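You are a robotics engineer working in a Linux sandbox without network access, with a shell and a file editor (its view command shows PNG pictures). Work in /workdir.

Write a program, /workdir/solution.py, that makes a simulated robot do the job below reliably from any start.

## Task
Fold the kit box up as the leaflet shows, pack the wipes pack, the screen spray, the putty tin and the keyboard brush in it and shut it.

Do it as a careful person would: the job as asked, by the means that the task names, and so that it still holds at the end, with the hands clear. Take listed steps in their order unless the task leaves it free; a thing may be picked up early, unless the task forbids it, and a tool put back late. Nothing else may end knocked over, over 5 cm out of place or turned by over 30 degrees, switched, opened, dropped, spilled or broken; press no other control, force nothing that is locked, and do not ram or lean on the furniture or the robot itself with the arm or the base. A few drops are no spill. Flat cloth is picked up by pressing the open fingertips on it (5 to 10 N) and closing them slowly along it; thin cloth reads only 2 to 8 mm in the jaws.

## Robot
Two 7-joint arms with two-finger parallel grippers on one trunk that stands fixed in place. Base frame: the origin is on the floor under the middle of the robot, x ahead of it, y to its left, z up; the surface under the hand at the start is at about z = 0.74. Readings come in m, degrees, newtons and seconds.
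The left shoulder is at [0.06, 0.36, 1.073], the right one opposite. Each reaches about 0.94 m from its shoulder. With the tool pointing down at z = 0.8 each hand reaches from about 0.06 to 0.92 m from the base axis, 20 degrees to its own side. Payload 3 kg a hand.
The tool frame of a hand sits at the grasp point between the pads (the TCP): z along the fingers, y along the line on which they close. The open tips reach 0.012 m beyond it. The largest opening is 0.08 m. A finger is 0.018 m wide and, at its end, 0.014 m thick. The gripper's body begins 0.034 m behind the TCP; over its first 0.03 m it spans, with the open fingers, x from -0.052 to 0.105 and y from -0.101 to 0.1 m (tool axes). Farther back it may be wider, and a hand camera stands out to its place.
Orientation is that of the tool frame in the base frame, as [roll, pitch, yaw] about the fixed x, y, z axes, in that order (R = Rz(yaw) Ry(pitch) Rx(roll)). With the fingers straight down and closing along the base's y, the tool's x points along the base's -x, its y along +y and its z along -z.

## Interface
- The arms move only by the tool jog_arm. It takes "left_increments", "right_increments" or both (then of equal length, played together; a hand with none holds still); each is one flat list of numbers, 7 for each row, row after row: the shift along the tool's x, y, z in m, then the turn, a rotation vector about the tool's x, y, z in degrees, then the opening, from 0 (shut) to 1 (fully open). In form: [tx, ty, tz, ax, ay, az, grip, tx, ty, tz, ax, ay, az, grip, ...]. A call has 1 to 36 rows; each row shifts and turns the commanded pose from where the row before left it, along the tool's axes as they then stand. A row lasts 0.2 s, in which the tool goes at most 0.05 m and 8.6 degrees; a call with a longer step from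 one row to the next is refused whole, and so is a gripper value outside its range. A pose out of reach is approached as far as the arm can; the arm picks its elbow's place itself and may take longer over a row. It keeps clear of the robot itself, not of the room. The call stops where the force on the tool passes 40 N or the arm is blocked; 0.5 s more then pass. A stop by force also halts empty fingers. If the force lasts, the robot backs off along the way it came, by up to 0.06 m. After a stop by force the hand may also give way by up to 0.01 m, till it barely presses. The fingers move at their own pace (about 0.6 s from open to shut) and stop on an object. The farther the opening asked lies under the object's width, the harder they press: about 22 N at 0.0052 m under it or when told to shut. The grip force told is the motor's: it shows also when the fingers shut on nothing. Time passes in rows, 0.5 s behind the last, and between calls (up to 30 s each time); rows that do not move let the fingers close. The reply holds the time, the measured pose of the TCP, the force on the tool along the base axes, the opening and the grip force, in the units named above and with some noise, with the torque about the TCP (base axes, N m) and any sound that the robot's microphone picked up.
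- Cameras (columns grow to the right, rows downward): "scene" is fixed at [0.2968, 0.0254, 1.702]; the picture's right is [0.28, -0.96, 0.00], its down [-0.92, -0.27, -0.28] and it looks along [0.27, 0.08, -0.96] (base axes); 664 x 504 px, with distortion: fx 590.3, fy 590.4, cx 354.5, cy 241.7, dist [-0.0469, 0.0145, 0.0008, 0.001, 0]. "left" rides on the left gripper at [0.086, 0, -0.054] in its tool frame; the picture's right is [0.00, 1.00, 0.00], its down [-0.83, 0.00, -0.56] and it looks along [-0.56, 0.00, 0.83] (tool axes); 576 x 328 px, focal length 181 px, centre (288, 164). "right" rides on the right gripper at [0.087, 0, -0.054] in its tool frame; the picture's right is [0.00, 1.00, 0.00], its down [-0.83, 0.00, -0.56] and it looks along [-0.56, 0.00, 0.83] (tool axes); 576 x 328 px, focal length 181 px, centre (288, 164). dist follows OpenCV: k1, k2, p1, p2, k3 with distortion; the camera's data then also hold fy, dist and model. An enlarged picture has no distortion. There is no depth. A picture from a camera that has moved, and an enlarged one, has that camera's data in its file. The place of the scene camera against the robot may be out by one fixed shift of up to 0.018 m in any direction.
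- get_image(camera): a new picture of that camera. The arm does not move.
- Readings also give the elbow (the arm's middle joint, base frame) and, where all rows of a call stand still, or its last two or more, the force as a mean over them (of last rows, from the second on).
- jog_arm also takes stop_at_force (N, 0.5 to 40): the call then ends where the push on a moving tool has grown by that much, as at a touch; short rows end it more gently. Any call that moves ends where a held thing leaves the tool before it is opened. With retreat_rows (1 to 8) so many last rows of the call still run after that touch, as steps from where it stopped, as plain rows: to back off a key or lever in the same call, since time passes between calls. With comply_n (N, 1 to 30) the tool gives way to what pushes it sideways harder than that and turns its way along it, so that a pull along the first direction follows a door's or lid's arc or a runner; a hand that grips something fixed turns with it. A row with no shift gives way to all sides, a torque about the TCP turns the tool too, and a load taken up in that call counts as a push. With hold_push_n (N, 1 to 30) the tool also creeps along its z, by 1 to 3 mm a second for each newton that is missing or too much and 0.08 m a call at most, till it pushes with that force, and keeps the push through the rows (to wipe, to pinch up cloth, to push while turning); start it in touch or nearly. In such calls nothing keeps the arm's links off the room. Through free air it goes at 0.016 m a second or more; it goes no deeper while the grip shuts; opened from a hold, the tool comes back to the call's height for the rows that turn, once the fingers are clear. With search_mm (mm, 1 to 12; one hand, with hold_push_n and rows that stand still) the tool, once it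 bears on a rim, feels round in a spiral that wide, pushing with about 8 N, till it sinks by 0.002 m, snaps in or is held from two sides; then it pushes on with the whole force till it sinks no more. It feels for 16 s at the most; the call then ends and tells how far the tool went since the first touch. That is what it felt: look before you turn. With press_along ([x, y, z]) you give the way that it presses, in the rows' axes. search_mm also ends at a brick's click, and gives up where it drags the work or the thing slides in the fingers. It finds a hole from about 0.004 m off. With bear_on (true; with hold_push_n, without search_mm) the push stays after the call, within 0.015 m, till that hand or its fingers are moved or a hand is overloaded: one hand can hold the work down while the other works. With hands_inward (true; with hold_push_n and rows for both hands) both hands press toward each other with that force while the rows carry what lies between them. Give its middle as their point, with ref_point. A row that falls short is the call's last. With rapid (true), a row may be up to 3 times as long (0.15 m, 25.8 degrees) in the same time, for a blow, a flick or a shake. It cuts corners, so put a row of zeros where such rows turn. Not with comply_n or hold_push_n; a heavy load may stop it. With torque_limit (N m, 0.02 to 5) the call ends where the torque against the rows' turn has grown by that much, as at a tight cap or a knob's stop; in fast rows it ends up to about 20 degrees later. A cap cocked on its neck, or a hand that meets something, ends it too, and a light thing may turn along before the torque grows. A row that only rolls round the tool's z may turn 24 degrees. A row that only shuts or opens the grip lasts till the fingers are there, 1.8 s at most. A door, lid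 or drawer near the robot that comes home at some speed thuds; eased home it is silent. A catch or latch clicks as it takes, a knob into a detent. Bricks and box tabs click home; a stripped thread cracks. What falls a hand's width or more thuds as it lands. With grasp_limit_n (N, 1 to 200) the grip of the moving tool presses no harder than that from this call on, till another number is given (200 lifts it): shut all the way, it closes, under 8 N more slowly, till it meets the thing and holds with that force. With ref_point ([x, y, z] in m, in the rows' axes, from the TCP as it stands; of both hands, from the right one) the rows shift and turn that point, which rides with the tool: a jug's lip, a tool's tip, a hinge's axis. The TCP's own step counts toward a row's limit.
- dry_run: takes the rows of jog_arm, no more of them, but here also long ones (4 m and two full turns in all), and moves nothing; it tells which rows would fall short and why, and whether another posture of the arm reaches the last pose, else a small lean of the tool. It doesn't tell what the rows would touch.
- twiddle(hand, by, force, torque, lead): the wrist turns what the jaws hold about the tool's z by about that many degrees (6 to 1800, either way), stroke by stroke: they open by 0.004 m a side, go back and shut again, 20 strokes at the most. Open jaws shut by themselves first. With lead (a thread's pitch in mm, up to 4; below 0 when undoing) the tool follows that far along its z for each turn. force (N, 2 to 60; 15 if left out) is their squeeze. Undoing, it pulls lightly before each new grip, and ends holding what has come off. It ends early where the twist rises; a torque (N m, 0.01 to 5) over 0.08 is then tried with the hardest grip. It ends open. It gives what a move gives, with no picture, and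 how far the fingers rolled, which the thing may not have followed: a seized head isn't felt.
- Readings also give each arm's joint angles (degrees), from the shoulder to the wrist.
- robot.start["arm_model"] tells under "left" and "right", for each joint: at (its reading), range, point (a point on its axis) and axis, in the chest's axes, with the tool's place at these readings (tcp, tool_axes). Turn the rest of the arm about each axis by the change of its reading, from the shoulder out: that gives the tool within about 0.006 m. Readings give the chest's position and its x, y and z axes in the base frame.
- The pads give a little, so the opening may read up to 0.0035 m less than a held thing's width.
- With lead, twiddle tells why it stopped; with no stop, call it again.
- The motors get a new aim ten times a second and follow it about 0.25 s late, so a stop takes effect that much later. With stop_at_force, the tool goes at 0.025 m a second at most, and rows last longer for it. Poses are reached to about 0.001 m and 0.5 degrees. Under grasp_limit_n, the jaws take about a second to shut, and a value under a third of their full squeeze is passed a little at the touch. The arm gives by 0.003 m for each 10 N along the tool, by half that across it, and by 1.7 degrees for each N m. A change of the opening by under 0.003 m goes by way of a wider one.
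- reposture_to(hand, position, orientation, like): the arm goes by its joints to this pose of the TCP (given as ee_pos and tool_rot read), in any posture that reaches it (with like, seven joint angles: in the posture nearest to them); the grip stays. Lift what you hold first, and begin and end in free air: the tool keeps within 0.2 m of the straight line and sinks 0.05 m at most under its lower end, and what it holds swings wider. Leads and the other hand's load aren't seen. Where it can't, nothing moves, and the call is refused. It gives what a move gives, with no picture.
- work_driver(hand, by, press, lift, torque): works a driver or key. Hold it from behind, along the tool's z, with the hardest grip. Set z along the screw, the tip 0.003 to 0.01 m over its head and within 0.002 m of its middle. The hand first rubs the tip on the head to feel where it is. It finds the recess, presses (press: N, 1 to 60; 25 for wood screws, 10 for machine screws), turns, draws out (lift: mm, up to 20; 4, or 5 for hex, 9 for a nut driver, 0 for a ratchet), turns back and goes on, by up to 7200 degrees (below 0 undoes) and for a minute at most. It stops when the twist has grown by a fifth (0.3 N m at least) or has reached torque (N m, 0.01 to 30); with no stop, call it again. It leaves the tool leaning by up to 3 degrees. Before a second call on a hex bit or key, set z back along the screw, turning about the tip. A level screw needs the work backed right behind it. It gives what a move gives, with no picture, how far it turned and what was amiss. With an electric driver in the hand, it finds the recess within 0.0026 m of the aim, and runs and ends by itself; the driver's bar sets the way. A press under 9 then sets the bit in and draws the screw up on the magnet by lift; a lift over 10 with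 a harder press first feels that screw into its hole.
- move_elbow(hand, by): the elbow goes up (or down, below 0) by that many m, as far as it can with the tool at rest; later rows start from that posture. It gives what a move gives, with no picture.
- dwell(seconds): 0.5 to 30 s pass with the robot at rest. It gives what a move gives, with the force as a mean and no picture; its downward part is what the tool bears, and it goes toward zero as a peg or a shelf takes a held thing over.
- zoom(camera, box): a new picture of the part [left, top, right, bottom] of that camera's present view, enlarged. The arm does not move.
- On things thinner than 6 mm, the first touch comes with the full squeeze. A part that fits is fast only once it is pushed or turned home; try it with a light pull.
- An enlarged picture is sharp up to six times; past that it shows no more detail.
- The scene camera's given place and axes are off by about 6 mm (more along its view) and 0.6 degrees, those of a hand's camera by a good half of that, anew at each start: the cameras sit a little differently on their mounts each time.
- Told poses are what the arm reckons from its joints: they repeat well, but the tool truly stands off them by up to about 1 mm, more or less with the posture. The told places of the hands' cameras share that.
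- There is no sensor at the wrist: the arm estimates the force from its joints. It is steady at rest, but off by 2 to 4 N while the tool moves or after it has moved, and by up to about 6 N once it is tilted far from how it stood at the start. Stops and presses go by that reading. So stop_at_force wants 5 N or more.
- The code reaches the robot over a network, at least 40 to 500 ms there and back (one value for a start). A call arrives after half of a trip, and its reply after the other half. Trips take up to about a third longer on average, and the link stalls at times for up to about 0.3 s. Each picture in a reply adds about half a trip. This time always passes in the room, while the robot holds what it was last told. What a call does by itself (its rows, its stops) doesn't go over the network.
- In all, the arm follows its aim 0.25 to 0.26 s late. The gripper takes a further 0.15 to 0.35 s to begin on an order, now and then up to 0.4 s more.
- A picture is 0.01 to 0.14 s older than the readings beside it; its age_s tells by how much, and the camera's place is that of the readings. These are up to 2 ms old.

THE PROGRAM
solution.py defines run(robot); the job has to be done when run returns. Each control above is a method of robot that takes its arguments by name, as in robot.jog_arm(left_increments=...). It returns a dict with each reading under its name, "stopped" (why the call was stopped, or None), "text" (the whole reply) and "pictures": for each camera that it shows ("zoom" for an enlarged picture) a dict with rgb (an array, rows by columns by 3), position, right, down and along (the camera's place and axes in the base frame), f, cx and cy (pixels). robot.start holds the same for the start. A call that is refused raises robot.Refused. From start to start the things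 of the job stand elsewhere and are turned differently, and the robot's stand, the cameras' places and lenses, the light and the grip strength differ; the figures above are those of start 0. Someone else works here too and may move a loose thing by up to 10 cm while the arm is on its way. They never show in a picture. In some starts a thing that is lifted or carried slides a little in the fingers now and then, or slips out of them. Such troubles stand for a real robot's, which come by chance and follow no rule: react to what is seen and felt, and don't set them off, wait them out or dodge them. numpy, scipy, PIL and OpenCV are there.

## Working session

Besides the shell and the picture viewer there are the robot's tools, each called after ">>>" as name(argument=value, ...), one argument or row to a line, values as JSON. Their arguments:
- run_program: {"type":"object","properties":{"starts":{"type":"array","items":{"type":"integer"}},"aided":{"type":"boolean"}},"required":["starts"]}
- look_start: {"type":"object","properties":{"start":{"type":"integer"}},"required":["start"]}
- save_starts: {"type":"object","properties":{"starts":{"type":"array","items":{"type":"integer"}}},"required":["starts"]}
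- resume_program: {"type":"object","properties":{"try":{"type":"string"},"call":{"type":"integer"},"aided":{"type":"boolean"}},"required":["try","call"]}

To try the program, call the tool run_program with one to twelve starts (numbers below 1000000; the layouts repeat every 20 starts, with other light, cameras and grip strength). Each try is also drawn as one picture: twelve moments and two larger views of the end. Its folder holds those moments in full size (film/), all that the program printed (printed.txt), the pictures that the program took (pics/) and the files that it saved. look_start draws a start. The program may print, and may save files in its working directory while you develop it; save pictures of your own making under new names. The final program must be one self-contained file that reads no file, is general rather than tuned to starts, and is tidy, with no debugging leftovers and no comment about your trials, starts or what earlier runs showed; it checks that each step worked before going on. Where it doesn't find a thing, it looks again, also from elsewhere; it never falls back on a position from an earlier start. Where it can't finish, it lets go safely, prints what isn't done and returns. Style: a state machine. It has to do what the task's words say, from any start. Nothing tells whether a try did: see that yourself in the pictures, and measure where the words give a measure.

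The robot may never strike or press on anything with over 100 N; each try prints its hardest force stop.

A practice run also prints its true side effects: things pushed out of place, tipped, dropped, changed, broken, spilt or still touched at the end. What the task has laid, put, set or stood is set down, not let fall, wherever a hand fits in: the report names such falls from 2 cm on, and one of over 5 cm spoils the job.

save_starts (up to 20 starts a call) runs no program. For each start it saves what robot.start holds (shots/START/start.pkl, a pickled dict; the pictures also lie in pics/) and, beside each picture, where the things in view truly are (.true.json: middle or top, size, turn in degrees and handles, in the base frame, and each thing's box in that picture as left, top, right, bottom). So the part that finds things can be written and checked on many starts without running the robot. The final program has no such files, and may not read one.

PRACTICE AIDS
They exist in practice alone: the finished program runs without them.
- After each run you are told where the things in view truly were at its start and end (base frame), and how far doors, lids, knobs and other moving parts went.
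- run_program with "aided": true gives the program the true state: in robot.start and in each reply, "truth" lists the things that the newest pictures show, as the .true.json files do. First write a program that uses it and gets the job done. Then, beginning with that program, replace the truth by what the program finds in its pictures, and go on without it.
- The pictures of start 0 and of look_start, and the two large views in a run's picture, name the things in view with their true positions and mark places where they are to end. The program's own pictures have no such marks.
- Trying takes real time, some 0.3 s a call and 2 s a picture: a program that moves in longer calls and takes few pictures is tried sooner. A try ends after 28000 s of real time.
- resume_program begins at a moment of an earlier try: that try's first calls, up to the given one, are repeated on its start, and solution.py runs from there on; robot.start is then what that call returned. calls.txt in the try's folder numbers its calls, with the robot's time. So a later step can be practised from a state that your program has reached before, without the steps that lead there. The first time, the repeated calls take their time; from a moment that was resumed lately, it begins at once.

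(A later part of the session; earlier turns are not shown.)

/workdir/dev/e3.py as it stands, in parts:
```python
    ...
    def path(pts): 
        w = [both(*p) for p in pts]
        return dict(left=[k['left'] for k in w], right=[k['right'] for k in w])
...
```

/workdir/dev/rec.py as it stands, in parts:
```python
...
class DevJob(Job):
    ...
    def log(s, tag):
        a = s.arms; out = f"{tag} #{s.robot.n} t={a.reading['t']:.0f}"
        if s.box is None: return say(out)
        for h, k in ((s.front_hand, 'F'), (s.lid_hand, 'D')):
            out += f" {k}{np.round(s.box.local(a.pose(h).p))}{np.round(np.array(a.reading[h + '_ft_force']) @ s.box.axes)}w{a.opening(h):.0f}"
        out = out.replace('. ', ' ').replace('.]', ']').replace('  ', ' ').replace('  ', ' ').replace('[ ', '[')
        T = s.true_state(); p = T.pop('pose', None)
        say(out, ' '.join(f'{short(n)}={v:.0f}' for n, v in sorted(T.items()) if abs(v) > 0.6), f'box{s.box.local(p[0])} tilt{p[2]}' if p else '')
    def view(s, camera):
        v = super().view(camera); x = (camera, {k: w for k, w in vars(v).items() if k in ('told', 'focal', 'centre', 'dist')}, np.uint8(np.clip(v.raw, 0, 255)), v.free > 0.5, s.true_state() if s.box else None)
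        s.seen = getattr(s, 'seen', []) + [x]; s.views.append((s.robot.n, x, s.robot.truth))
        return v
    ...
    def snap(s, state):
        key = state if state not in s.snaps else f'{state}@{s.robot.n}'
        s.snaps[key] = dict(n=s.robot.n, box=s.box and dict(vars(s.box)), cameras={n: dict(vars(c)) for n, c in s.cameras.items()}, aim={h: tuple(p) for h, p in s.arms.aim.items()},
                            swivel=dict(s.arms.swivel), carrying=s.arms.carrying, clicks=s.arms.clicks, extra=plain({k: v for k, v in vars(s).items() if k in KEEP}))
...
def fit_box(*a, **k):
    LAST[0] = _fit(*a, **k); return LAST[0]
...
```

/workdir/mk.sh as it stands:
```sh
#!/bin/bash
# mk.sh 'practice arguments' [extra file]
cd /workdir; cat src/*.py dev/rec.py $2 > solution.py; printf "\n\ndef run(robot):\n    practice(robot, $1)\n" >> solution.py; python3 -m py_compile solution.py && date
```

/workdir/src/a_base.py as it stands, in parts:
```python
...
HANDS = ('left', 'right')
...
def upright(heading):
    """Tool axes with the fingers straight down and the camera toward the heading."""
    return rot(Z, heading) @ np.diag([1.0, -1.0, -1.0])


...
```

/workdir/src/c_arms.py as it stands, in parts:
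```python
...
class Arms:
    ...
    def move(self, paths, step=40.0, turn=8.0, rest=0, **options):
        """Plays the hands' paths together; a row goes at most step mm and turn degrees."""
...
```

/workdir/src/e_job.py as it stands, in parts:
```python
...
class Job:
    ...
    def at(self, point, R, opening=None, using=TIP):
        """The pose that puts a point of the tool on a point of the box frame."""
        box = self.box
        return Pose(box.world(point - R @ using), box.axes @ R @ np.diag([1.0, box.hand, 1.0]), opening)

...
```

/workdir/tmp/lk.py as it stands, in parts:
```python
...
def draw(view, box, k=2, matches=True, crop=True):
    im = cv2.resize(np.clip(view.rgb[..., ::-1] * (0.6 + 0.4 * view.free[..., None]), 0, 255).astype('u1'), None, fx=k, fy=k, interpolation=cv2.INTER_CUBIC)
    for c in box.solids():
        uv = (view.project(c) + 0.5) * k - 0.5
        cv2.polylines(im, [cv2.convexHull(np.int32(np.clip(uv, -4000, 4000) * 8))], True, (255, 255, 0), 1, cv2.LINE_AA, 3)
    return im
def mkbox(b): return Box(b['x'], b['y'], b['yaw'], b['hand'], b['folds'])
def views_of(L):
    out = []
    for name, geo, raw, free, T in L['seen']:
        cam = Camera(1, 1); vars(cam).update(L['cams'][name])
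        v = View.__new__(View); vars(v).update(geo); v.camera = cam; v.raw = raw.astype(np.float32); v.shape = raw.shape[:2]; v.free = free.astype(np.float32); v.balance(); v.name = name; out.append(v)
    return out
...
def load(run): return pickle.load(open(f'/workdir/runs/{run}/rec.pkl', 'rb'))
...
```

>>> run_program(
  starts=[16],
  aided=true,
)

```text
start 16: the program ran to its end; ended at 156 s after 91 calls; force stops 1, the hardest at 40 N; side effects: kit box is still touched; kit box lid is still touched; crew pile is still touched; picture: runs/076_start16/film.png
truly, at the start (base frame, m): kit box middle [0.497, 0.02, 0.741], turned 6.0 degrees; wipes pack middle [0.663, 0.161, 0.75], turned -61.0 degrees; kit box inside top [0.497, 0.021, 0.743], turned 6.0 degrees; screen spray middle [0.718, 0.34, 0.75], turned -12.0 degrees; putty tin middle [0.688, -0.12, 0.75], turned -137.0 degrees; keyboard brush middle [0.727, 0.009, 0.749], turned -146.0 degrees; kit box inner wall middle [0.513, -0.144, 0.741], turned to 0.0 degrees (shut 90.0, open 0.0); kit box wall top middle [0.511, -0.116, 0.741], turned to -0.0 degrees (shut 90.0, open 0.0); kit box front wall middle [0.508, -0.089, 0.741], turned to -0.0 degrees (shut 90.0, open 0.0); kit box left front ear middle [0.405, -0.1, 0.741], turned to -0.0 degrees (shut 90.0, open 0.0); kit box right front ear middle [0.611, -0.08, 0.741], turned to -0.0 degrees (shut 90.0, open 0.0); kit box lid flap middle [0.467, 0.329, 0.741], turned to 0.0 degrees (shut 90.0, open 0.0); kit box lid middle [0.477, 0.231, 0.741], turned to 0.0 degrees (shut 90.0, open 0.0); kit box right lid wing middle [0.569, 0.243, 0.741], turned to 0.0 degrees (shut 90.0, open 0.0); kit box left side middle [0.394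, 0.01, 0.741], turned to -0.0 degrees (shut 90.0, open 0.0); kit box left lid wing middle [0.383, 0.225, 0.741], turned to 0.0 degrees (shut 90.0, open 0.0)
truly, at the end (base frame, m): kit box middle [0.512, 0.025, 0.741], turned 8.0 degrees; wipes pack middle [0.663, 0.161, 0.75], turned -61.0 degrees; kit box inside top [0.512, 0.026, 0.743], turned 8.0 degrees; screen spray middle [0.718, 0.34, 0.75], turned -12.0 degrees; putty tin middle [0.688, -0.12, 0.75], turned -137.0 degrees; keyboard brush middle [0.727, 0.009, 0.749], turned -146.0 degrees; kit box back wall middle [0.498, 0.132, 0.741], turned to 0.0 degrees (shut 90.0, open 0.0); kit box right back ear middle [0.59, 0.142, 0.764], turned to -19.7 degrees (shut 90.0, open 0.0); kit box inner wall middle [0.533, -0.134, 0.766], turned to 1.3 degrees (shut 90.0, open 0.0); kit box lid middle [0.485, 0.235, 0.741], turned to -0.0 degrees (shut 90.0, open 0.0); kit box wall top middle [0.53, -0.109, 0.756], turned to 5.4 degrees (shut 90.0, open 0.0); kit box right lid wing middle [0.577, 0.25, 0.742], turned to 1.3 degrees (shut 90.0, open 0.0); kit box right side middle [0.595, 0.035, 0.766], turned to 80.9 degrees (shut 90.0, open 0.0); kit box left back ear middle [0.406, 0.118, 0.764], turned to -21.4 degrees (shut 90.0, open 0.0); kit box front wall middle [0.527, -0.082, 0.748], turned to 15.4 degrees (shut 90.0, open 0.0); kit box left front ear middle [0.469, -0.072, 0.77], turned to 72.1 degrees (shut 90.0, open 0.0)
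truly, parts that move: kit box inner wall turns from 90 (shut) to 0 (open) degrees: 0 at the start, 0 to 11 on the way, 1.3 at the end; kit box wall top turns from 90 (shut) to 0 (open) degrees: -0 at the start, -0 to 16.4 on the way, 5.4 at the end; kit box front wall turns from 90 (shut) to 0 (open) degrees: -0 at the start, -0 to 39 on the way, 15.4 at the end; kit box left front ear turns from 90 (shut) to 0 (open) degrees: -0 at the start, -44.3 to 138.4 on the way, 72.1 at the end; kit box right front ear turns from 90 (shut) to 0 (open) degrees: -0 at the start, -40.2 to 140.2 on the way, 72.9 at the end; kit box lid flap turns from 90 (shut) to 0 (open) degrees: 0 at the start, 0 to 0 on the way, 0 at the end; kit box lid turns from 90 (shut) to 0 (open) degrees: 0 at the start, -0.1 to 0 on the way, -0 at the end; kit box right lid wing turns from 90 (shut) to 0 (open) degrees: 0 at the start, 0 to 4.1 on the way, 1.3 at the end
TROUBLE roll_front_wall a move ended early: stopped in row 2 (right hand): the force on the tool passed its limit at 40 N (the readings are from after the stop); the commanded pose is now the measured one
su0 ssw8 fsw47 ffe58 sfw73 rfw89!
```

```bash
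cd /workdir; cat runs/076_start16/log.txt; python3 tmp/cl.py 076_start16 82 91
```

```text
  things #8 kb[230. -30.]e[4. 4.] pt[ 178. -154.]e[4. 4.] ss[250. 297.]e[2. 0.] wp[179. 124.]e[ 3. -1.]
== survey #0-8 t=12 gap 68('bar', 'bar') fmax 4 sw[29, 31]
  look #13 sh0.69/185 at 499,19,6 err[ 1.6 -0.8] -0.3 
  look #30 sh0.80/174 at 503,18,6 err[ 1.6 -1.8] 0.4 fw=10/13 nw=6/1
  look #33 sh0.85/231 at 503,20,6 err[ 2.1 -0.4] 0.2 fw=12/13 nw=7/1
  look #47 sh0.77/196 at 500,20,6 err[ 1.6 -0.8] 0.3 fw=18/18 nw=18/13
== start_side_walls #8-47 t=73 gap 34('bar', 'j6') fmax 29 sw[51, 43]
  look #50 sh0.86/227 at 500,19,6 err[ 2.1 -2.2] 0.3 fw=17/18 nw=17/13
  look #54 sh0.60/147 at 511,21,8 err[ 5.1 -2.2] 0.6 fw=138/139 ffe=0/-5 fbe=0/-5 nw=100/127
== fold_side_walls #47-58 t=102 gap 30('cam', 'block') fmax 23 sw[49, 45]
  look #62 sh0.77/239 at 514,23,8 err[ 2.4 -1.5] -0.4 fw=91/90 ffe=-21/-20 fbe=-20/-20 nw=91 nfe=-24 nbe=-16/-22
  look #73 sh0.82/118 at 513,28,8 err[1.5 5.2] -0.3 fw=85/84 ffe=75/73 fbe=-30/-20 nw=86 nfe=75/72 nbe=-16
== fold_front_ears #58-73 t=129 gap 39('bar', 'block') fmax 17 sw[46, 58]
  look #89 sh0.81/132 at 513,31,8 err[1.1 5.5] -0.3 fr=19/16 ri=0/5 fw=81/81 ffe=74/73 fbe=-31/-20 nw=81 nfe=74/72 nbe=-16/-21
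== start_front_wall #73-89 t=151 gap 140('bar', 'block') fmax 18 sw[45, 58]
   ! 91 ['stopped in row 2 (right hand): the force on the tool passed its limit at 40 N (the readings are from after the stop); the commanded pose is now the measured one']
TROUBLE roll_front_wall a move ended early: stopped in row 2 (right hand): the force on the tool passed its limit at 40 N (the readings are from after the stop); the commanded pose is now the measured one
 at #91 t=156 F[-42 -238 51][-0 -1 2]w44 D[43 109 16][-1 1 1]w80 fbe=-20 fw=81 fw=1 fr=15 in=1 nbe=-21 nfe=72 ri=5 box[-2.1 -5.4  1. ] tilt0
== roll_front_wall #89-91 t=156 gap 155('bar', 'bar') fmax 16 sw[45, 46]
82 jog3 F[-0.6 -198.8 12.7][0 -1 -1]w0 D[43.7 111.1 16.3][-1 4 15]w79 box=[-0 -3 1] fbe=-20 ffe=73 flw=1 fs=84 inn=1 nfe=72 rim=1 tilt=0
83 jog4 F[-0 -198.5 12.6][-1 -13 1]w0 D[43.7 111.2 16.3][-0 4 15]w79
84 jog2 F[0.1 -198.5 12.6][-2 -11 0]w0 D[43.7 111.3 16.3][-0 5 15]w79
85 jog11 F[-0.4 -158.9 86.1][1 -2 0]w0 D[43.6 112 16.3][-0 6 15]w79 box=[-0 -2 1] fbe=-20 ffe=75 flw=1 fro=39 fs=81 inn=11 nfe=75 rim=16 tilt=0
86 jog6 F[-0.5 -200.8 48.8][1 1 0]w0 D[43.6 111.8 16.3][0 6 15]w79 box=[-0 -3 1] fbe=-20 ffe=73 flw=1 fro=16 fs=81 inn=1 nfe=72 rim=5 tilt=0
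87 jog2 F[-0.4 -189.8 120.9][0 2 0]w0 D[43.5 111.5 16.3][2 2 13]w79 box=[-0 -3 1] fbe=-20 ffe=73 flw=1 fro=16 fs=81 inn=1 nbe=-21 rim=5 tilt=0
90 jog12 F[-42.2 -239.6 61.5][1 2 0]w44 D[42.7 109.2 16.3][-0 5 16]w80 box=[-1 -5 1] fbe=-20 flw=1 fro=16 fs=81 inn=1 nbe=-21 nfe=72 rim=5 tilt=0
91 jog2 F[-41.8 -238 50.7][-0 -1 2]w44 D[42.6 109 16.5][-1 1 1]w80 box=[-2 -5 1] fbe=-20 flw=1 fro=15 fs=81 inn=1 nbe=-21 nfe=72 rim=5 tilt=0
```

View /workdir/runs/076_start16/film.png

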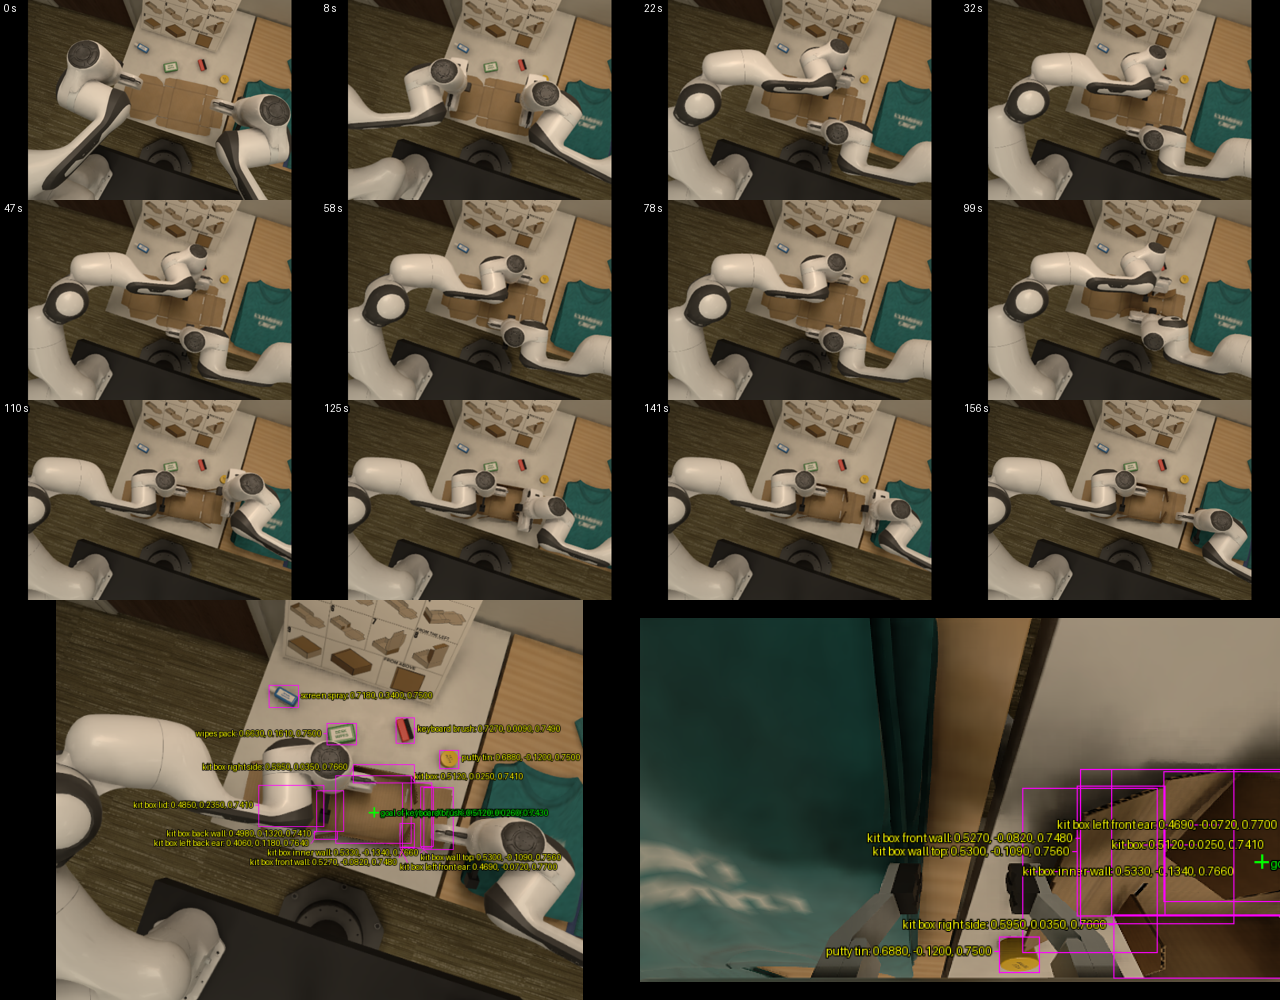

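```bash
cd /workdir; python3 - <<'EOF'
import sys, pickle, numpy as np
sys.path.insert(0,'tmp'); from lay import LAY
P=pickle.load(open('tmp/truth.pkl','rb'))['poses']; TB=pickle.load(open('tmp/tables.pkl','rb'))
for i,T in enumerate(LAY):
    t=T.get('folded teal t-shirt'); x,y,yaw=P[i]; a=np.radians(yaw)
    print(i, 'edge',round(TB[i][0][1]), 'front y', round(y-187*np.cos(a)), 'x', round(x+187*np.sin(a)), t and (t['centre'],t['size'],t['yaw'],t.get('foot_top_z')))
EOF
python3 - <<'EOF'
import pickle
R=pickle.load(open('/workdir/runs/076_start16/rec.pkl','rb'))
print(R['calls'][-1][2]['text'][:1500])
print([ (t['name'],t.get('centre'),t.get('size')) for t in R['calls'][-1][2]['truth'] if 'kit box' not in t['name']])
EOF
```

```text
0 edge -239 front y -142 x 602 None
1 edge -189 front y -145 x 544 None
2 edge -189 front y -117 x 623 ([0.564, -0.379, 0.769], [0.286, 0.372, 0.02], -89.0, [0.76, 0.779])
3 edge -291 front y -190 x 481 ([0.464, -0.479, 0.769], [0.286, 0.372, 0.02], -89.0, [0.76, 0.779])
4 edge -290 front y -202 x 636 ([0.614, -0.479, 0.769], [0.286, 0.372, 0.02], -89.0, [0.76, 0.779])
5 edge -291 front y -203 x 360 None
6 edge -362 front y -25 x 376 None
7 edge -338 front y -213 x 587 ([0.569, -0.522, 0.75], [0.286, 0.372, 0.02], -91.0, [0.74, 0.76])
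8 edge -239 front y -197 x 482 None
9 edge -239 front y -219 x 644 None
10 edge -288 front y -253 x 429 ([0.469, -0.472, 0.75], [0.286, 0.372, 0.02], -91.0, [0.74, 0.76])
11 edge -240 front y -208 x 590 ([0.569, -0.423, 0.75], [0.286, 0.372, 0.02], -91.0, [0.74, 0.76])
12 edge -239 front y 380 x 519 None
13 edge -382 front y -239 x 598 None
14 edge 49 front y -120 x 551 None
15 edge -289 front y -268 x 627 ([0.619, -0.472, 0.75], [0.286, 0.372, 0.02], -91.0, [0.74, 0.76])
16 edge -190 front y -166 x 516 None
17 edge -339 front y -337 x 545 None
18 edge -291 front y -246 x 520 ([0.514, -0.479, 0.769], [0.286, 0.372, 0.02], -89.0, [0.76, 0.779])
19 edge -341 front y -216 x 554 None
t: 155.8
left_ee_pos: [0.541, 0.1443, 0.7565]
left_tool_rot: [-179.9, 0.3, -172.6]
left_ft_force: [-1.0, 0.4, 0.8]
left_wrist_torque: [-0.15, -0.05, 0.09]
left_width: 0.08
left_grasp_force: 0.0
left_joint angles: [-36.4, 56.2, 56.4, 123.3, -73.4, 46.3, 77.2]
left_elbow: [0.3331, 0.476, 1.2109]
right_ee_pos: [0.5037, -0.2109, 0.7907]
right_tool_rot: [179.9, 0.2, -172.2]
right_ft_force: [0.0, -1.0, 2.5]
right_wrist_torque: [0.0, 0.04, 0.05]
right_width: 0.044
right_grasp_force: 0.1
right_joint angles: [-54.0, 51.7, 64.9, 135.8, -74.9, 47.3, 59.3]
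right_elbow: [0.279, -0.5339, 1.2408]
right joints allow a turn about the tool's z of: [150.0, -270.0]
chest position: [0.0002, 0.0, 1.073]
chest axes: [[1.0, 0.0, -0.0001], [0.0, 1.0, 0.0001], [0.0001, -0.0001, 1.0]]
stops so far: 1, the hardest at 40 N
stopped in row 2 (right hand): the force on the tool passed its limit at 40 N (the readings are from after the stop); the commanded pose is now the measured one
[('wipes pack', [0.663, 0.161, 0.75], [0.07, 0.046, 0.02]), ('screen spray', [0.718, 0.34, 0.75], [0.03, 0.083, 0.02]), ('putty tin', [0.688, -0.12, 0.75], [0.044, 0.044, 0.021]), ('keyboard brush', [0.727, 0.009, 0.749], [0.06, 0.032, 0.018])]
```

```bash
cd /workdir; python3 tmp/cl.py 076_start16 75 81;  python3 tmp/lk.py 076_start16 73 1.6
```

```text
75 jog4 F[-0.5 -202.2 13.8][0 -2 -0]w0 D[42.4 110.2 16.1][-3 2 15]w80 box=[-2 -5 1] fbe=-20 ffe=73 flw=1 fs=84 nfe=72 tilt=0
76 jog2 F[-0.8 -202.1 13.1][0 -2 -0]w0 D[42.5 110.2 16.1][-3 2 15]w80
77 jog3 F[-0.1 -200.1 13.2][2 -6 -0]w0 D[42.5 110.2 16.1][-3 3 15]w80
78 jog4 F[0.2 -198.4 13 ][-0 -14 1]w0 D[43 111.5 16.2][-2 5 15]w80 box=[-1 -3 1] fbe=-20 ffe=73 flw=1 fs=84 nfe=72 tilt=0
79 jog2 F[0.2 -198 13 ][-1 -15 2]w0 D[43.2 111.8 16.2][-2 6 16]w80
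80 jog3 F[0.5 -198.8 23.8][0 -14 2]w0 D[43.5 113.1 16.3][-2 9 16]w79 box=[-1 -2 1] fbe=-20 ffe=73 flw=1 fro=3 fs=84 inn=5 nfe=72 rim=5 tilt=0
81 jog3 F[0.1 -206.1 18.1][-0 -0 -0]w0 D[43.6 111.8 16.1][-1 5 15]w79 box=[-1 -3 1] fbe=-20 ffe=73 flw=1 fs=84 inn=1 nfe=72 rim=1 tilt=0
```

View /workdir/tmp/a.png

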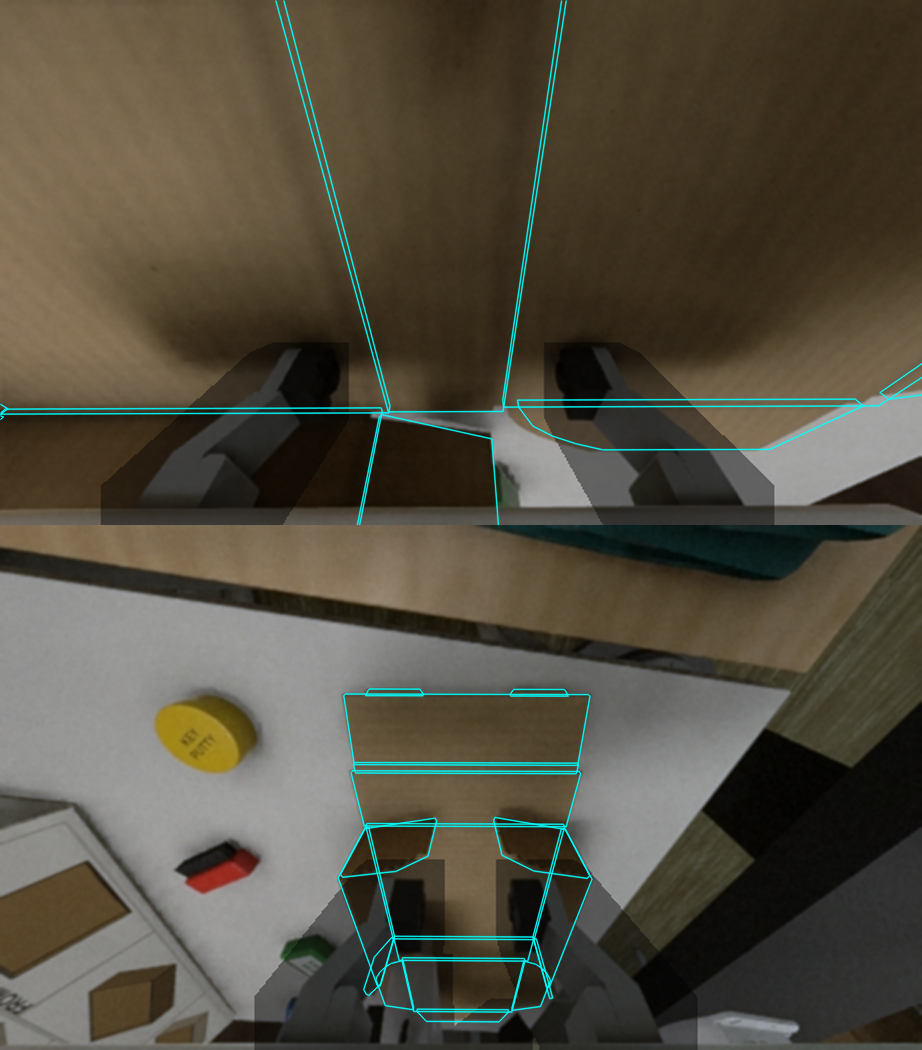

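```bash
cd /workdir; cat > tmp/cal.py <<'EOF'
exec(open('/workdir/tmp/lk.py').read().split("if __name__")[0])
R = load(sys.argv[1]); snap = R['snaps']['start_side_walls']
L = dict(seen=[x for n, x, t in R['views'][:5]], cams=snap['cameras']); views = views_of(L); box = mkbox(snap['box'])
t = [t for t in R['views'][1][2] if t['name'] == 'kit box'][0]; print('true', t['centre'], t['yaw'], 'fit', box.x, box.y, box.yaw)
for n, c in snap['cameras'].items(): print(n, c['mount'].round(2).tolist())
for v in views:
    f = fit_box([v], box, {'x': 10, 'y': 10, 'yaw': 3}, (6, 3, 2.5)); print(v.name, f'{f.box.x:.1f} {f.box.y:.1f} {f.box.yaw:.2f}', f'{f.share:.2f}', f.count)
cv2.imwrite('/workdir/tmp/a.png', np.vstack([np.hstack([draw(v, box, 1.25) for v in views[k:k + 2]]) for k in (1, 3)]))
EOF
python3 tmp/cal.py 076_start16
```

```text
true [0.497, 0.02, 0.741] 6.0 fit 499.37901315741374 20.128261783285716 5.548388717307096
scene [-1.8, 11.23, -2.88, -0.53, 0.52, -0.12]
left [4.49, -1.51, 0.02, -0.22, 0.18, 0.07]
right [-1.97, 1.99, -0.25, 0.41, -0.33, 0.04]
scene 499.4 20.1 5.55 0.89 188
left 499.5 20.0 5.57 0.91 248
right 499.2 22.2 5.52 0.91 212
left 499.3 19.9 5.53 0.98 192
right 499.4 20.3 5.60 0.94 192
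```

View /workdir/tmp/a.png

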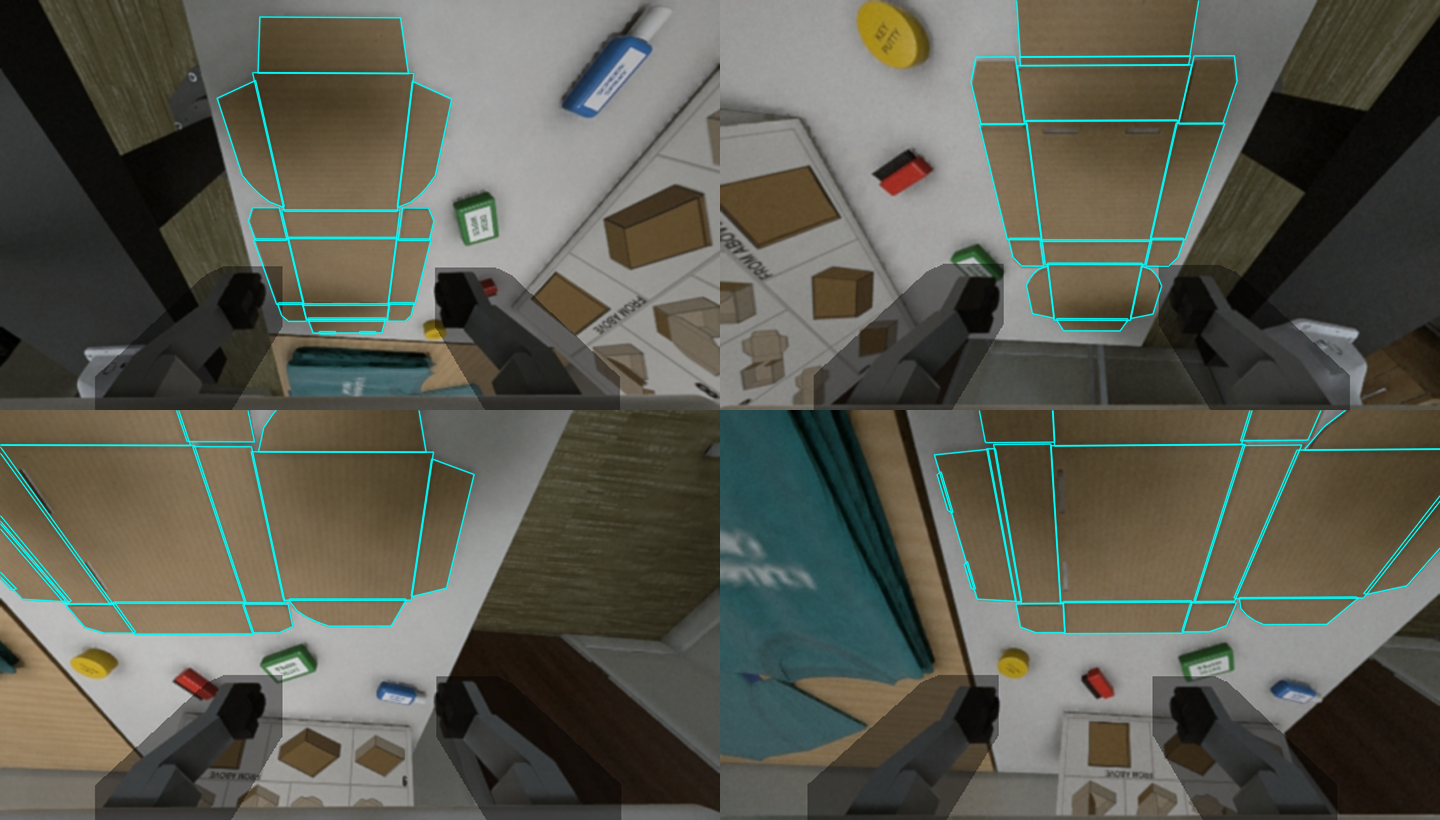

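```bash
cd /workdir; cat > dev/x5.py <<'EOF'
class X5(DevJob):
    def start_side_walls(s):
        f, l = s.front_hand, s.lid_hand
        for (x, y0, y1, z, a) in ((-45, -70, 210, 180, 180), (0, -135, 275, 190, 90), (0, -135, 275, 100, 90), (45, -70, 210, 190, 0), (45, -70, 210, 110, 0), (0, -70, 210, 190, 90), (-45, -70, 210, 100, 180)):
            if a == 180 and z == 100: s.arms.move({f: [s.at((0, y0, 150), upright(-135))], l: [s.at((0, y1, 150), upright(135))]})
            s.arms.move({f: [s.at((x, y0, z), upright(-a))], l: [s.at((x, y1, z), upright(a))]}); s.log(f'v{a}')
            for h in HANDS: s.view(h)
        return 'done'
EOF
./mk.sh "cls=X5" dev/x5.py
```

```text
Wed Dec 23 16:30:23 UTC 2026
```

>>> run_program(
  starts=[16,3,30],
  aided=true,
)

```text
start 16: the program ran to its end; ended at 36 s after 30 calls; force stops 0; side effects: none; picture: runs/077_start16/film.png
truly, at the start (base frame, m): kit box middle [0.497, 0.02, 0.741], turned 6.0 degrees; wipes pack middle [0.663, 0.161, 0.75], turned -61.0 degrees; kit box inside top [0.497, 0.021, 0.743], turned 6.0 degrees; screen spray middle [0.718, 0.34, 0.75], turned -12.0 degrees; putty tin middle [0.688, -0.12, 0.75], turned -137.0 degrees; keyboard brush middle [0.727, 0.009, 0.749], turned -146.0 degrees; kit box inner wall middle [0.513, -0.144, 0.741], turned to 0.0 degrees (shut 90.0, open 0.0); kit box wall top middle [0.511, -0.116, 0.741], turned to -0.0 degrees (shut 90.0, open 0.0); kit box front wall middle [0.508, -0.089, 0.741], turned to -0.0 degrees (shut 90.0, open 0.0); kit box left front ear middle [0.405, -0.1, 0.741], turned to -0.0 degrees (shut 90.0, open 0.0); kit box right front ear middle [0.611, -0.08, 0.741], turned to -0.0 degrees (shut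 90.0, open 0.0); kit box lid flap middle [0.467, 0.329, 0.741], turned to 0.0 degrees (shut 90.0, open 0.0); kit box lid middle [0.477, 0.231, 0.741], turned to 0.0 degrees (shut 90.0, open 0.0); kit box right lid wing middle [0.569, 0.243, 0.741], turned to 0.0 degrees (shut 90.0, open 0.0); kit box left side middle [0.394, 0.01, 0.741], turned to -0.0 degrees (shut 90.0, open 0.0); kit box left lid wing middle [0.383, 0.225, 0.741], turned to 0.0 degrees (shut 90.0, open 0.0)
truly, at the end (base frame, m): kit box middle [0.497, 0.02, 0.741], turned 6.0 degrees; wipes pack middle [0.663, 0.161, 0.75], turned -61.0 degrees; kit box inside top [0.497, 0.021, 0.743], turned 6.0 degrees; screen spray middle [0.718, 0.34, 0.75], turned -12.0 degrees; putty tin middle [0.688, -0.12, 0.75], turned -137.0 degrees; keyboard brush middle [0.727, 0.009, 0.749], turned -146.0 degrees; kit box lid middle [0.477, 0.231, 0.741], turned to 0.0 degrees (shut 90.0, open 0.0); kit box left lid wing middle [0.383, 0.225, 0.741], turned to 0.0 degrees (shut 90.0, open 0.0); kit box front wall middle [0.508, -0.089, 0.741], turned to -0.0 degrees (shut 90.0, open 0.0); kit box left front ear middle [0.405, -0.1, 0.741], turned to -0.0 degrees (shut 90.0, open 0.0); kit box wall top middle [0.511, -0.116, 0.741], turned to -0.0 degrees (shut 90.0, open 0.0); kit box left side middle [0.394, 0.01, 0.741], turned to -0.0 degrees (shut 90.0, open 0.0); kit box inner wall middle [0.513, -0.144, 0.741], turned to 0.0 degrees (shut 90.0, open 0.0); kit box back wall middle [0.487, 0.128, 0.741], turned to -0.0 degrees (shut 90.0, open 0.0); kit box lid flap middle [0.467, 0.329, 0.741], turned to 0.0 degrees (shut 90.0, open 0.0); kit box left back ear middle [0.384, 0.117, 0.741], turned to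 0.0 degrees (shut 90.0, open 0.0)
truly, parts that move: kit box inner wall turns from 90 (shut) to 0 (open) degrees: 0 at the start, 0 to 0 on the way, 0 at the end; kit box wall top turns from 90 (shut) to 0 (open) degrees: -0 at the start, -0 to -0 on the way, -0 at the end; kit box front wall turns from 90 (shut) to 0 (open) degrees: -0 at the start, -0 to -0 on the way, -0 at the end; kit box left front ear turns from 90 (shut) to 0 (open) degrees: -0 at the start, -0 to -0 on the way, -0 at the end; kit box right front ear turns from 90 (shut) to 0 (open) degrees: -0 at the start, -0 to -0 on the way, -0 at the end; kit box lid flap turns from 90 (shut) to 0 (open) degrees: 0 at the start, 0 to 0 on the way, 0 at the end; kit box lid turns from 90 (shut) to 0 (open) degrees: 0 at the start, 0 to 0 on the way, 0 at the end; kit box right lid wing turns from 90 (shut) to 0 (open) degrees: 0 at the start, 0 to 0 on the way, 0 at the end

su0 ssw8

start 3: the program ran to its end; ended at 38 s after 30 calls; force stops 0; side effects: none; picture: runs/077_start3/film.png
truly, at the start (base frame, m): kit box middle [0.422, -0.013, 0.741], turned 18.0 degrees; wipes pack middle [0.614, 0.031, 0.75], turned 116.0 degrees; kit box inside top [0.421, -0.011, 0.743], turned 18.0 degrees; screen spray middle [0.608, 0.134, 0.75], turned -77.0 degrees; putty tin middle [0.513, -0.254, 0.75], turned 88.0 degrees; keyboard brush middle [0.638, -0.227, 0.749], turned -102.0 degrees; kit box right back ear middle [0.487, 0.122, 0.741], turned to 0.0 degrees (shut 90.0, open 0.0); kit box inner wall middle [0.473, -0.169, 0.741], turned to 0.0 degrees (shut 90.0, open 0.0); kit box right lid wing middle [0.444, 0.221, 0.741], turned to 0.0 degrees (shut 90.0, open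 0.0); kit box right side middle [0.521, 0.019, 0.741], turned to -0.0 degrees (shut 90.0, open 0.0); kit box back wall middle [0.388, 0.09, 0.741], turned to -0.0 degrees (shut 90.0, open 0.0); kit box wall top middle [0.465, -0.143, 0.741], turned to -0.0 degrees (shut 90.0, open 0.0); kit box right front ear middle [0.555, -0.085, 0.741], turned to -0.0 degrees (shut 90.0, open 0.0); kit box lid middle [0.356, 0.189, 0.741], turned to 0.0 degrees (shut 90.0, open 0.0); folded teal t-shirt middle [0.464, -0.479, 0.769], turned -89.0 degrees; kit box front wall middle [0.456, -0.116, 0.741], turned to -0.0 degrees (shut 90.0, open 0.0)
truly, at the end (base frame, m): kit box middle [0.422, -0.013, 0.741], turned 18.0 degrees; wipes pack middle [0.614, 0.031, 0.75], turned 116.0 degrees; kit box inside top [0.421, -0.011, 0.743], turned 18.0 degrees; screen spray middle [0.608, 0.134, 0.75], turned -77.0 degrees; putty tin middle [0.513, -0.254, 0.75], turned 88.0 degrees; keyboard brush middle [0.638, -0.227, 0.749], turned -102.0 degrees; kit box lid middle [0.356, 0.189, 0.741], turned to 0.0 degrees (shut 90.0, open 0.0); kit box left lid wing middle [0.266, 0.163, 0.741], turned to 0.0 degrees (shut 90.0, open 0.0); kit box front wall middle [0.456, -0.116, 0.741], turned to -0.0 degrees (shut 90.0, open 0.0); kit box left front ear middle [0.358, -0.15, 0.741], turned to -0.0 degrees (shut 90.0, open 0.0); kit box wall top middle [0.465, -0.143, 0.741], turned to -0.0 degrees (shut 90.0, open 0.0); kit box left side middle [0.324, -0.045, 0.741], turned to -0.0 degrees (shut 90.0, open 0.0); kit box inner wall middle [0.473, -0.169, 0.741], turned to 0.0 degrees (shut 90.0, open 0.0); kit box back wall middle [0.388, 0.09, 0.741], turned to -0.0 degrees (shut 90.0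, open 0.0); kit box lid flap middle [0.325, 0.283, 0.741], turned to 0.0 degrees (shut 90.0, open 0.0); kit box left back ear middle [0.29, 0.058, 0.741], turned to 0.0 degrees (shut 90.0, open 0.0)
truly, parts that move: kit box right back ear turns from 90 (shut) to 0 (open) degrees: 0 at the start, 0 to 0 on the way, 0 at the end; kit box inner wall turns from 90 (shut) to 0 (open) degrees: 0 at the start, 0 to 0 on the way, 0 at the end; kit box right lid wing turns from 90 (shut) to 0 (open) degrees: 0 at the start, 0 to 0 on the way, 0 at the end; kit box right side turns from 90 (shut) to 0 (open) degrees: -0 at the start, -0 to -0 on the way, -0 at the end; kit box back wall turns from 90 (shut) to 0 (open) degrees: -0 at the start, -0 to -0 on the way, -0 at the end; kit box wall top turns from 90 (shut) to 0 (open) degrees: -0 at the start, -0 to -0 on the way, -0 at the end; kit box right front ear turns from 90 (shut) to 0 (open) degrees: -0 at the start, -0 to -0 on the way, -0 at the end; kit box lid turns from 90 (shut) to 0 (open) degrees: 0 at the start, 0 to 0 on the way, 0 at the end

su0 ssw8

start 30: the program ran to its end; ended at 41 s after 30 calls; force stops 0; side effects: none; picture: runs/077_start30/film.png
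truly, at the start (base frame, m): kit box middle [0.39, -0.07, 0.741], turned 12.0 degrees; wipes pack middle [0.592, 0.093, 0.75], turned -163.0 degrees; kit box inside top [0.389, -0.068, 0.743], turned 12.0 degrees; screen spray middle [0.487, 0.263, 0.75], turned -12.0 degrees; putty tin middle [0.623, -0.226, 0.75], turned -169.0 degrees; keyboard brush middle [0.614, 0.019, 0.749], turned 170.0 degrees; kit box right front ear middle [0.514, -0.156, 0.741], turned to -0.0 degrees (shut 90.0, open 0.0); kit box inner wall middle [0.424, -0.23, 0.741], turned to 0.0 degrees (shut 90.0, open 0.0); kit box right lid wing middle [0.436, 0.161, 0.741], turned to 0.0 degrees (shut 90.0, open 0.0); kit box wall top middle [0.418, -0.203, 0.741], turned to -0.0 degrees (shut 90.0, open 0.0); kit box front wall middle [0.412, -0.176, 0.741], turned to -0.0 degrees (shut 90.0, open 0.0); box leaflet middle [0.788, 0.071, 0.873], turned -93.0 degrees; folded teal t-shirt middle [0.464, -0.479, 0.769], turned -89.0 degrees; kit box right back ear middle [0.468, 0.058, 0.741], turned to 0.0 degrees (shut 90.0, open 0.0); folded teal t-shirt middle [0.469, -0.472, 0.75], turned -91.0 degrees; kit box right side middle [0.491, -0.048, 0.741], turned to -0.0 degrees (shut 90.0, open 0.0)
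truly, at the end (base frame, m): kit box middle [0.39, -0.07, 0.741], turned 12.0 degrees; wipes pack middle [0.592, 0.093, 0.75], turned -163.0 degrees; kit box inside top [0.389, -0.068, 0.743], turned 12.0 degrees; screen spray middle [0.487, 0.263, 0.75], turned -12.0 degrees; putty tin middle [0.623, -0.226, 0.75], turned -169.0 degrees; keyboard brush middle [0.614, 0.019, 0.749], turned 170.0 degrees; kit box lid middle [0.345, 0.138, 0.741], turned to 0.0 degrees (shut 90.0, open 0.0); kit box left lid wing middle [0.253, 0.121, 0.741], turned to 0.0 degrees (shut 90.0, open 0.0); kit box front wall middle [0.412, -0.176, 0.741], turned to -0.0 degrees (shut 90.0, open 0.0); kit box left front ear middle [0.311, -0.199, 0.741], turned to -0.0 degrees (shut 90.0, open 0.0); kit box wall top middle [0.418, -0.203, 0.741], turned to -0.0 degrees (shut 90.0, open 0.0); kit box left side middle [0.288, -0.092, 0.741], turned to -0.0 degrees (shut 90.0, open 0.0); kit box inner wall middle [0.424, -0.23, 0.741], turned to 0.0 degrees (shut 90.0, open 0.0); kit box lid flap middle [0.324, 0.234, 0.741], turned to 0.0 degrees (shut 90.0, open 0.0); kit box back wall middle [0.367, 0.037, 0.741], turned to -0.0 degrees (shut 90.0, open 0.0); kit box left back ear middle [0.266, 0.014, 0.741], turned to 0.0 degrees (shut 90.0, open 0.0)
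truly, parts that move: kit box right front ear turns from 90 (shut) to 0 (open) degrees: -0 at the start, -0 to -0 on the way, -0 at the end; kit box inner wall turns from 90 (shut) to 0 (open) degrees: 0 at the start, 0 to 0 on the way, 0 at the end; kit box right lid wing turns from 90 (shut) to 0 (open) degrees: 0 at the start, 0 to 0 on the way, 0 at the end; kit box wall top turns from 90 (shut) to 0 (open) degrees: -0 at the start, -0 to -0 on the way, -0 at the end; kit box front wall turns from 90 (shut) to 0 (open) degrees: -0 at the start, -0 to -0 on the way, -0 at the end; kit box right back ear turns from 90 (shut) to 0 (open) degrees: 0 at the start, 0 to 0 on the way, 0 at the end; kit box right side turns from 90 (shut) to 0 (open) degrees: -0 at the start, -0 to -0 on the way, -0 at the end; kit box lid turns from 90 (shut) to 0 (open) degrees: 0 at the start, 0 to 0 on the way, 0 at the end

su0 ssw8
```

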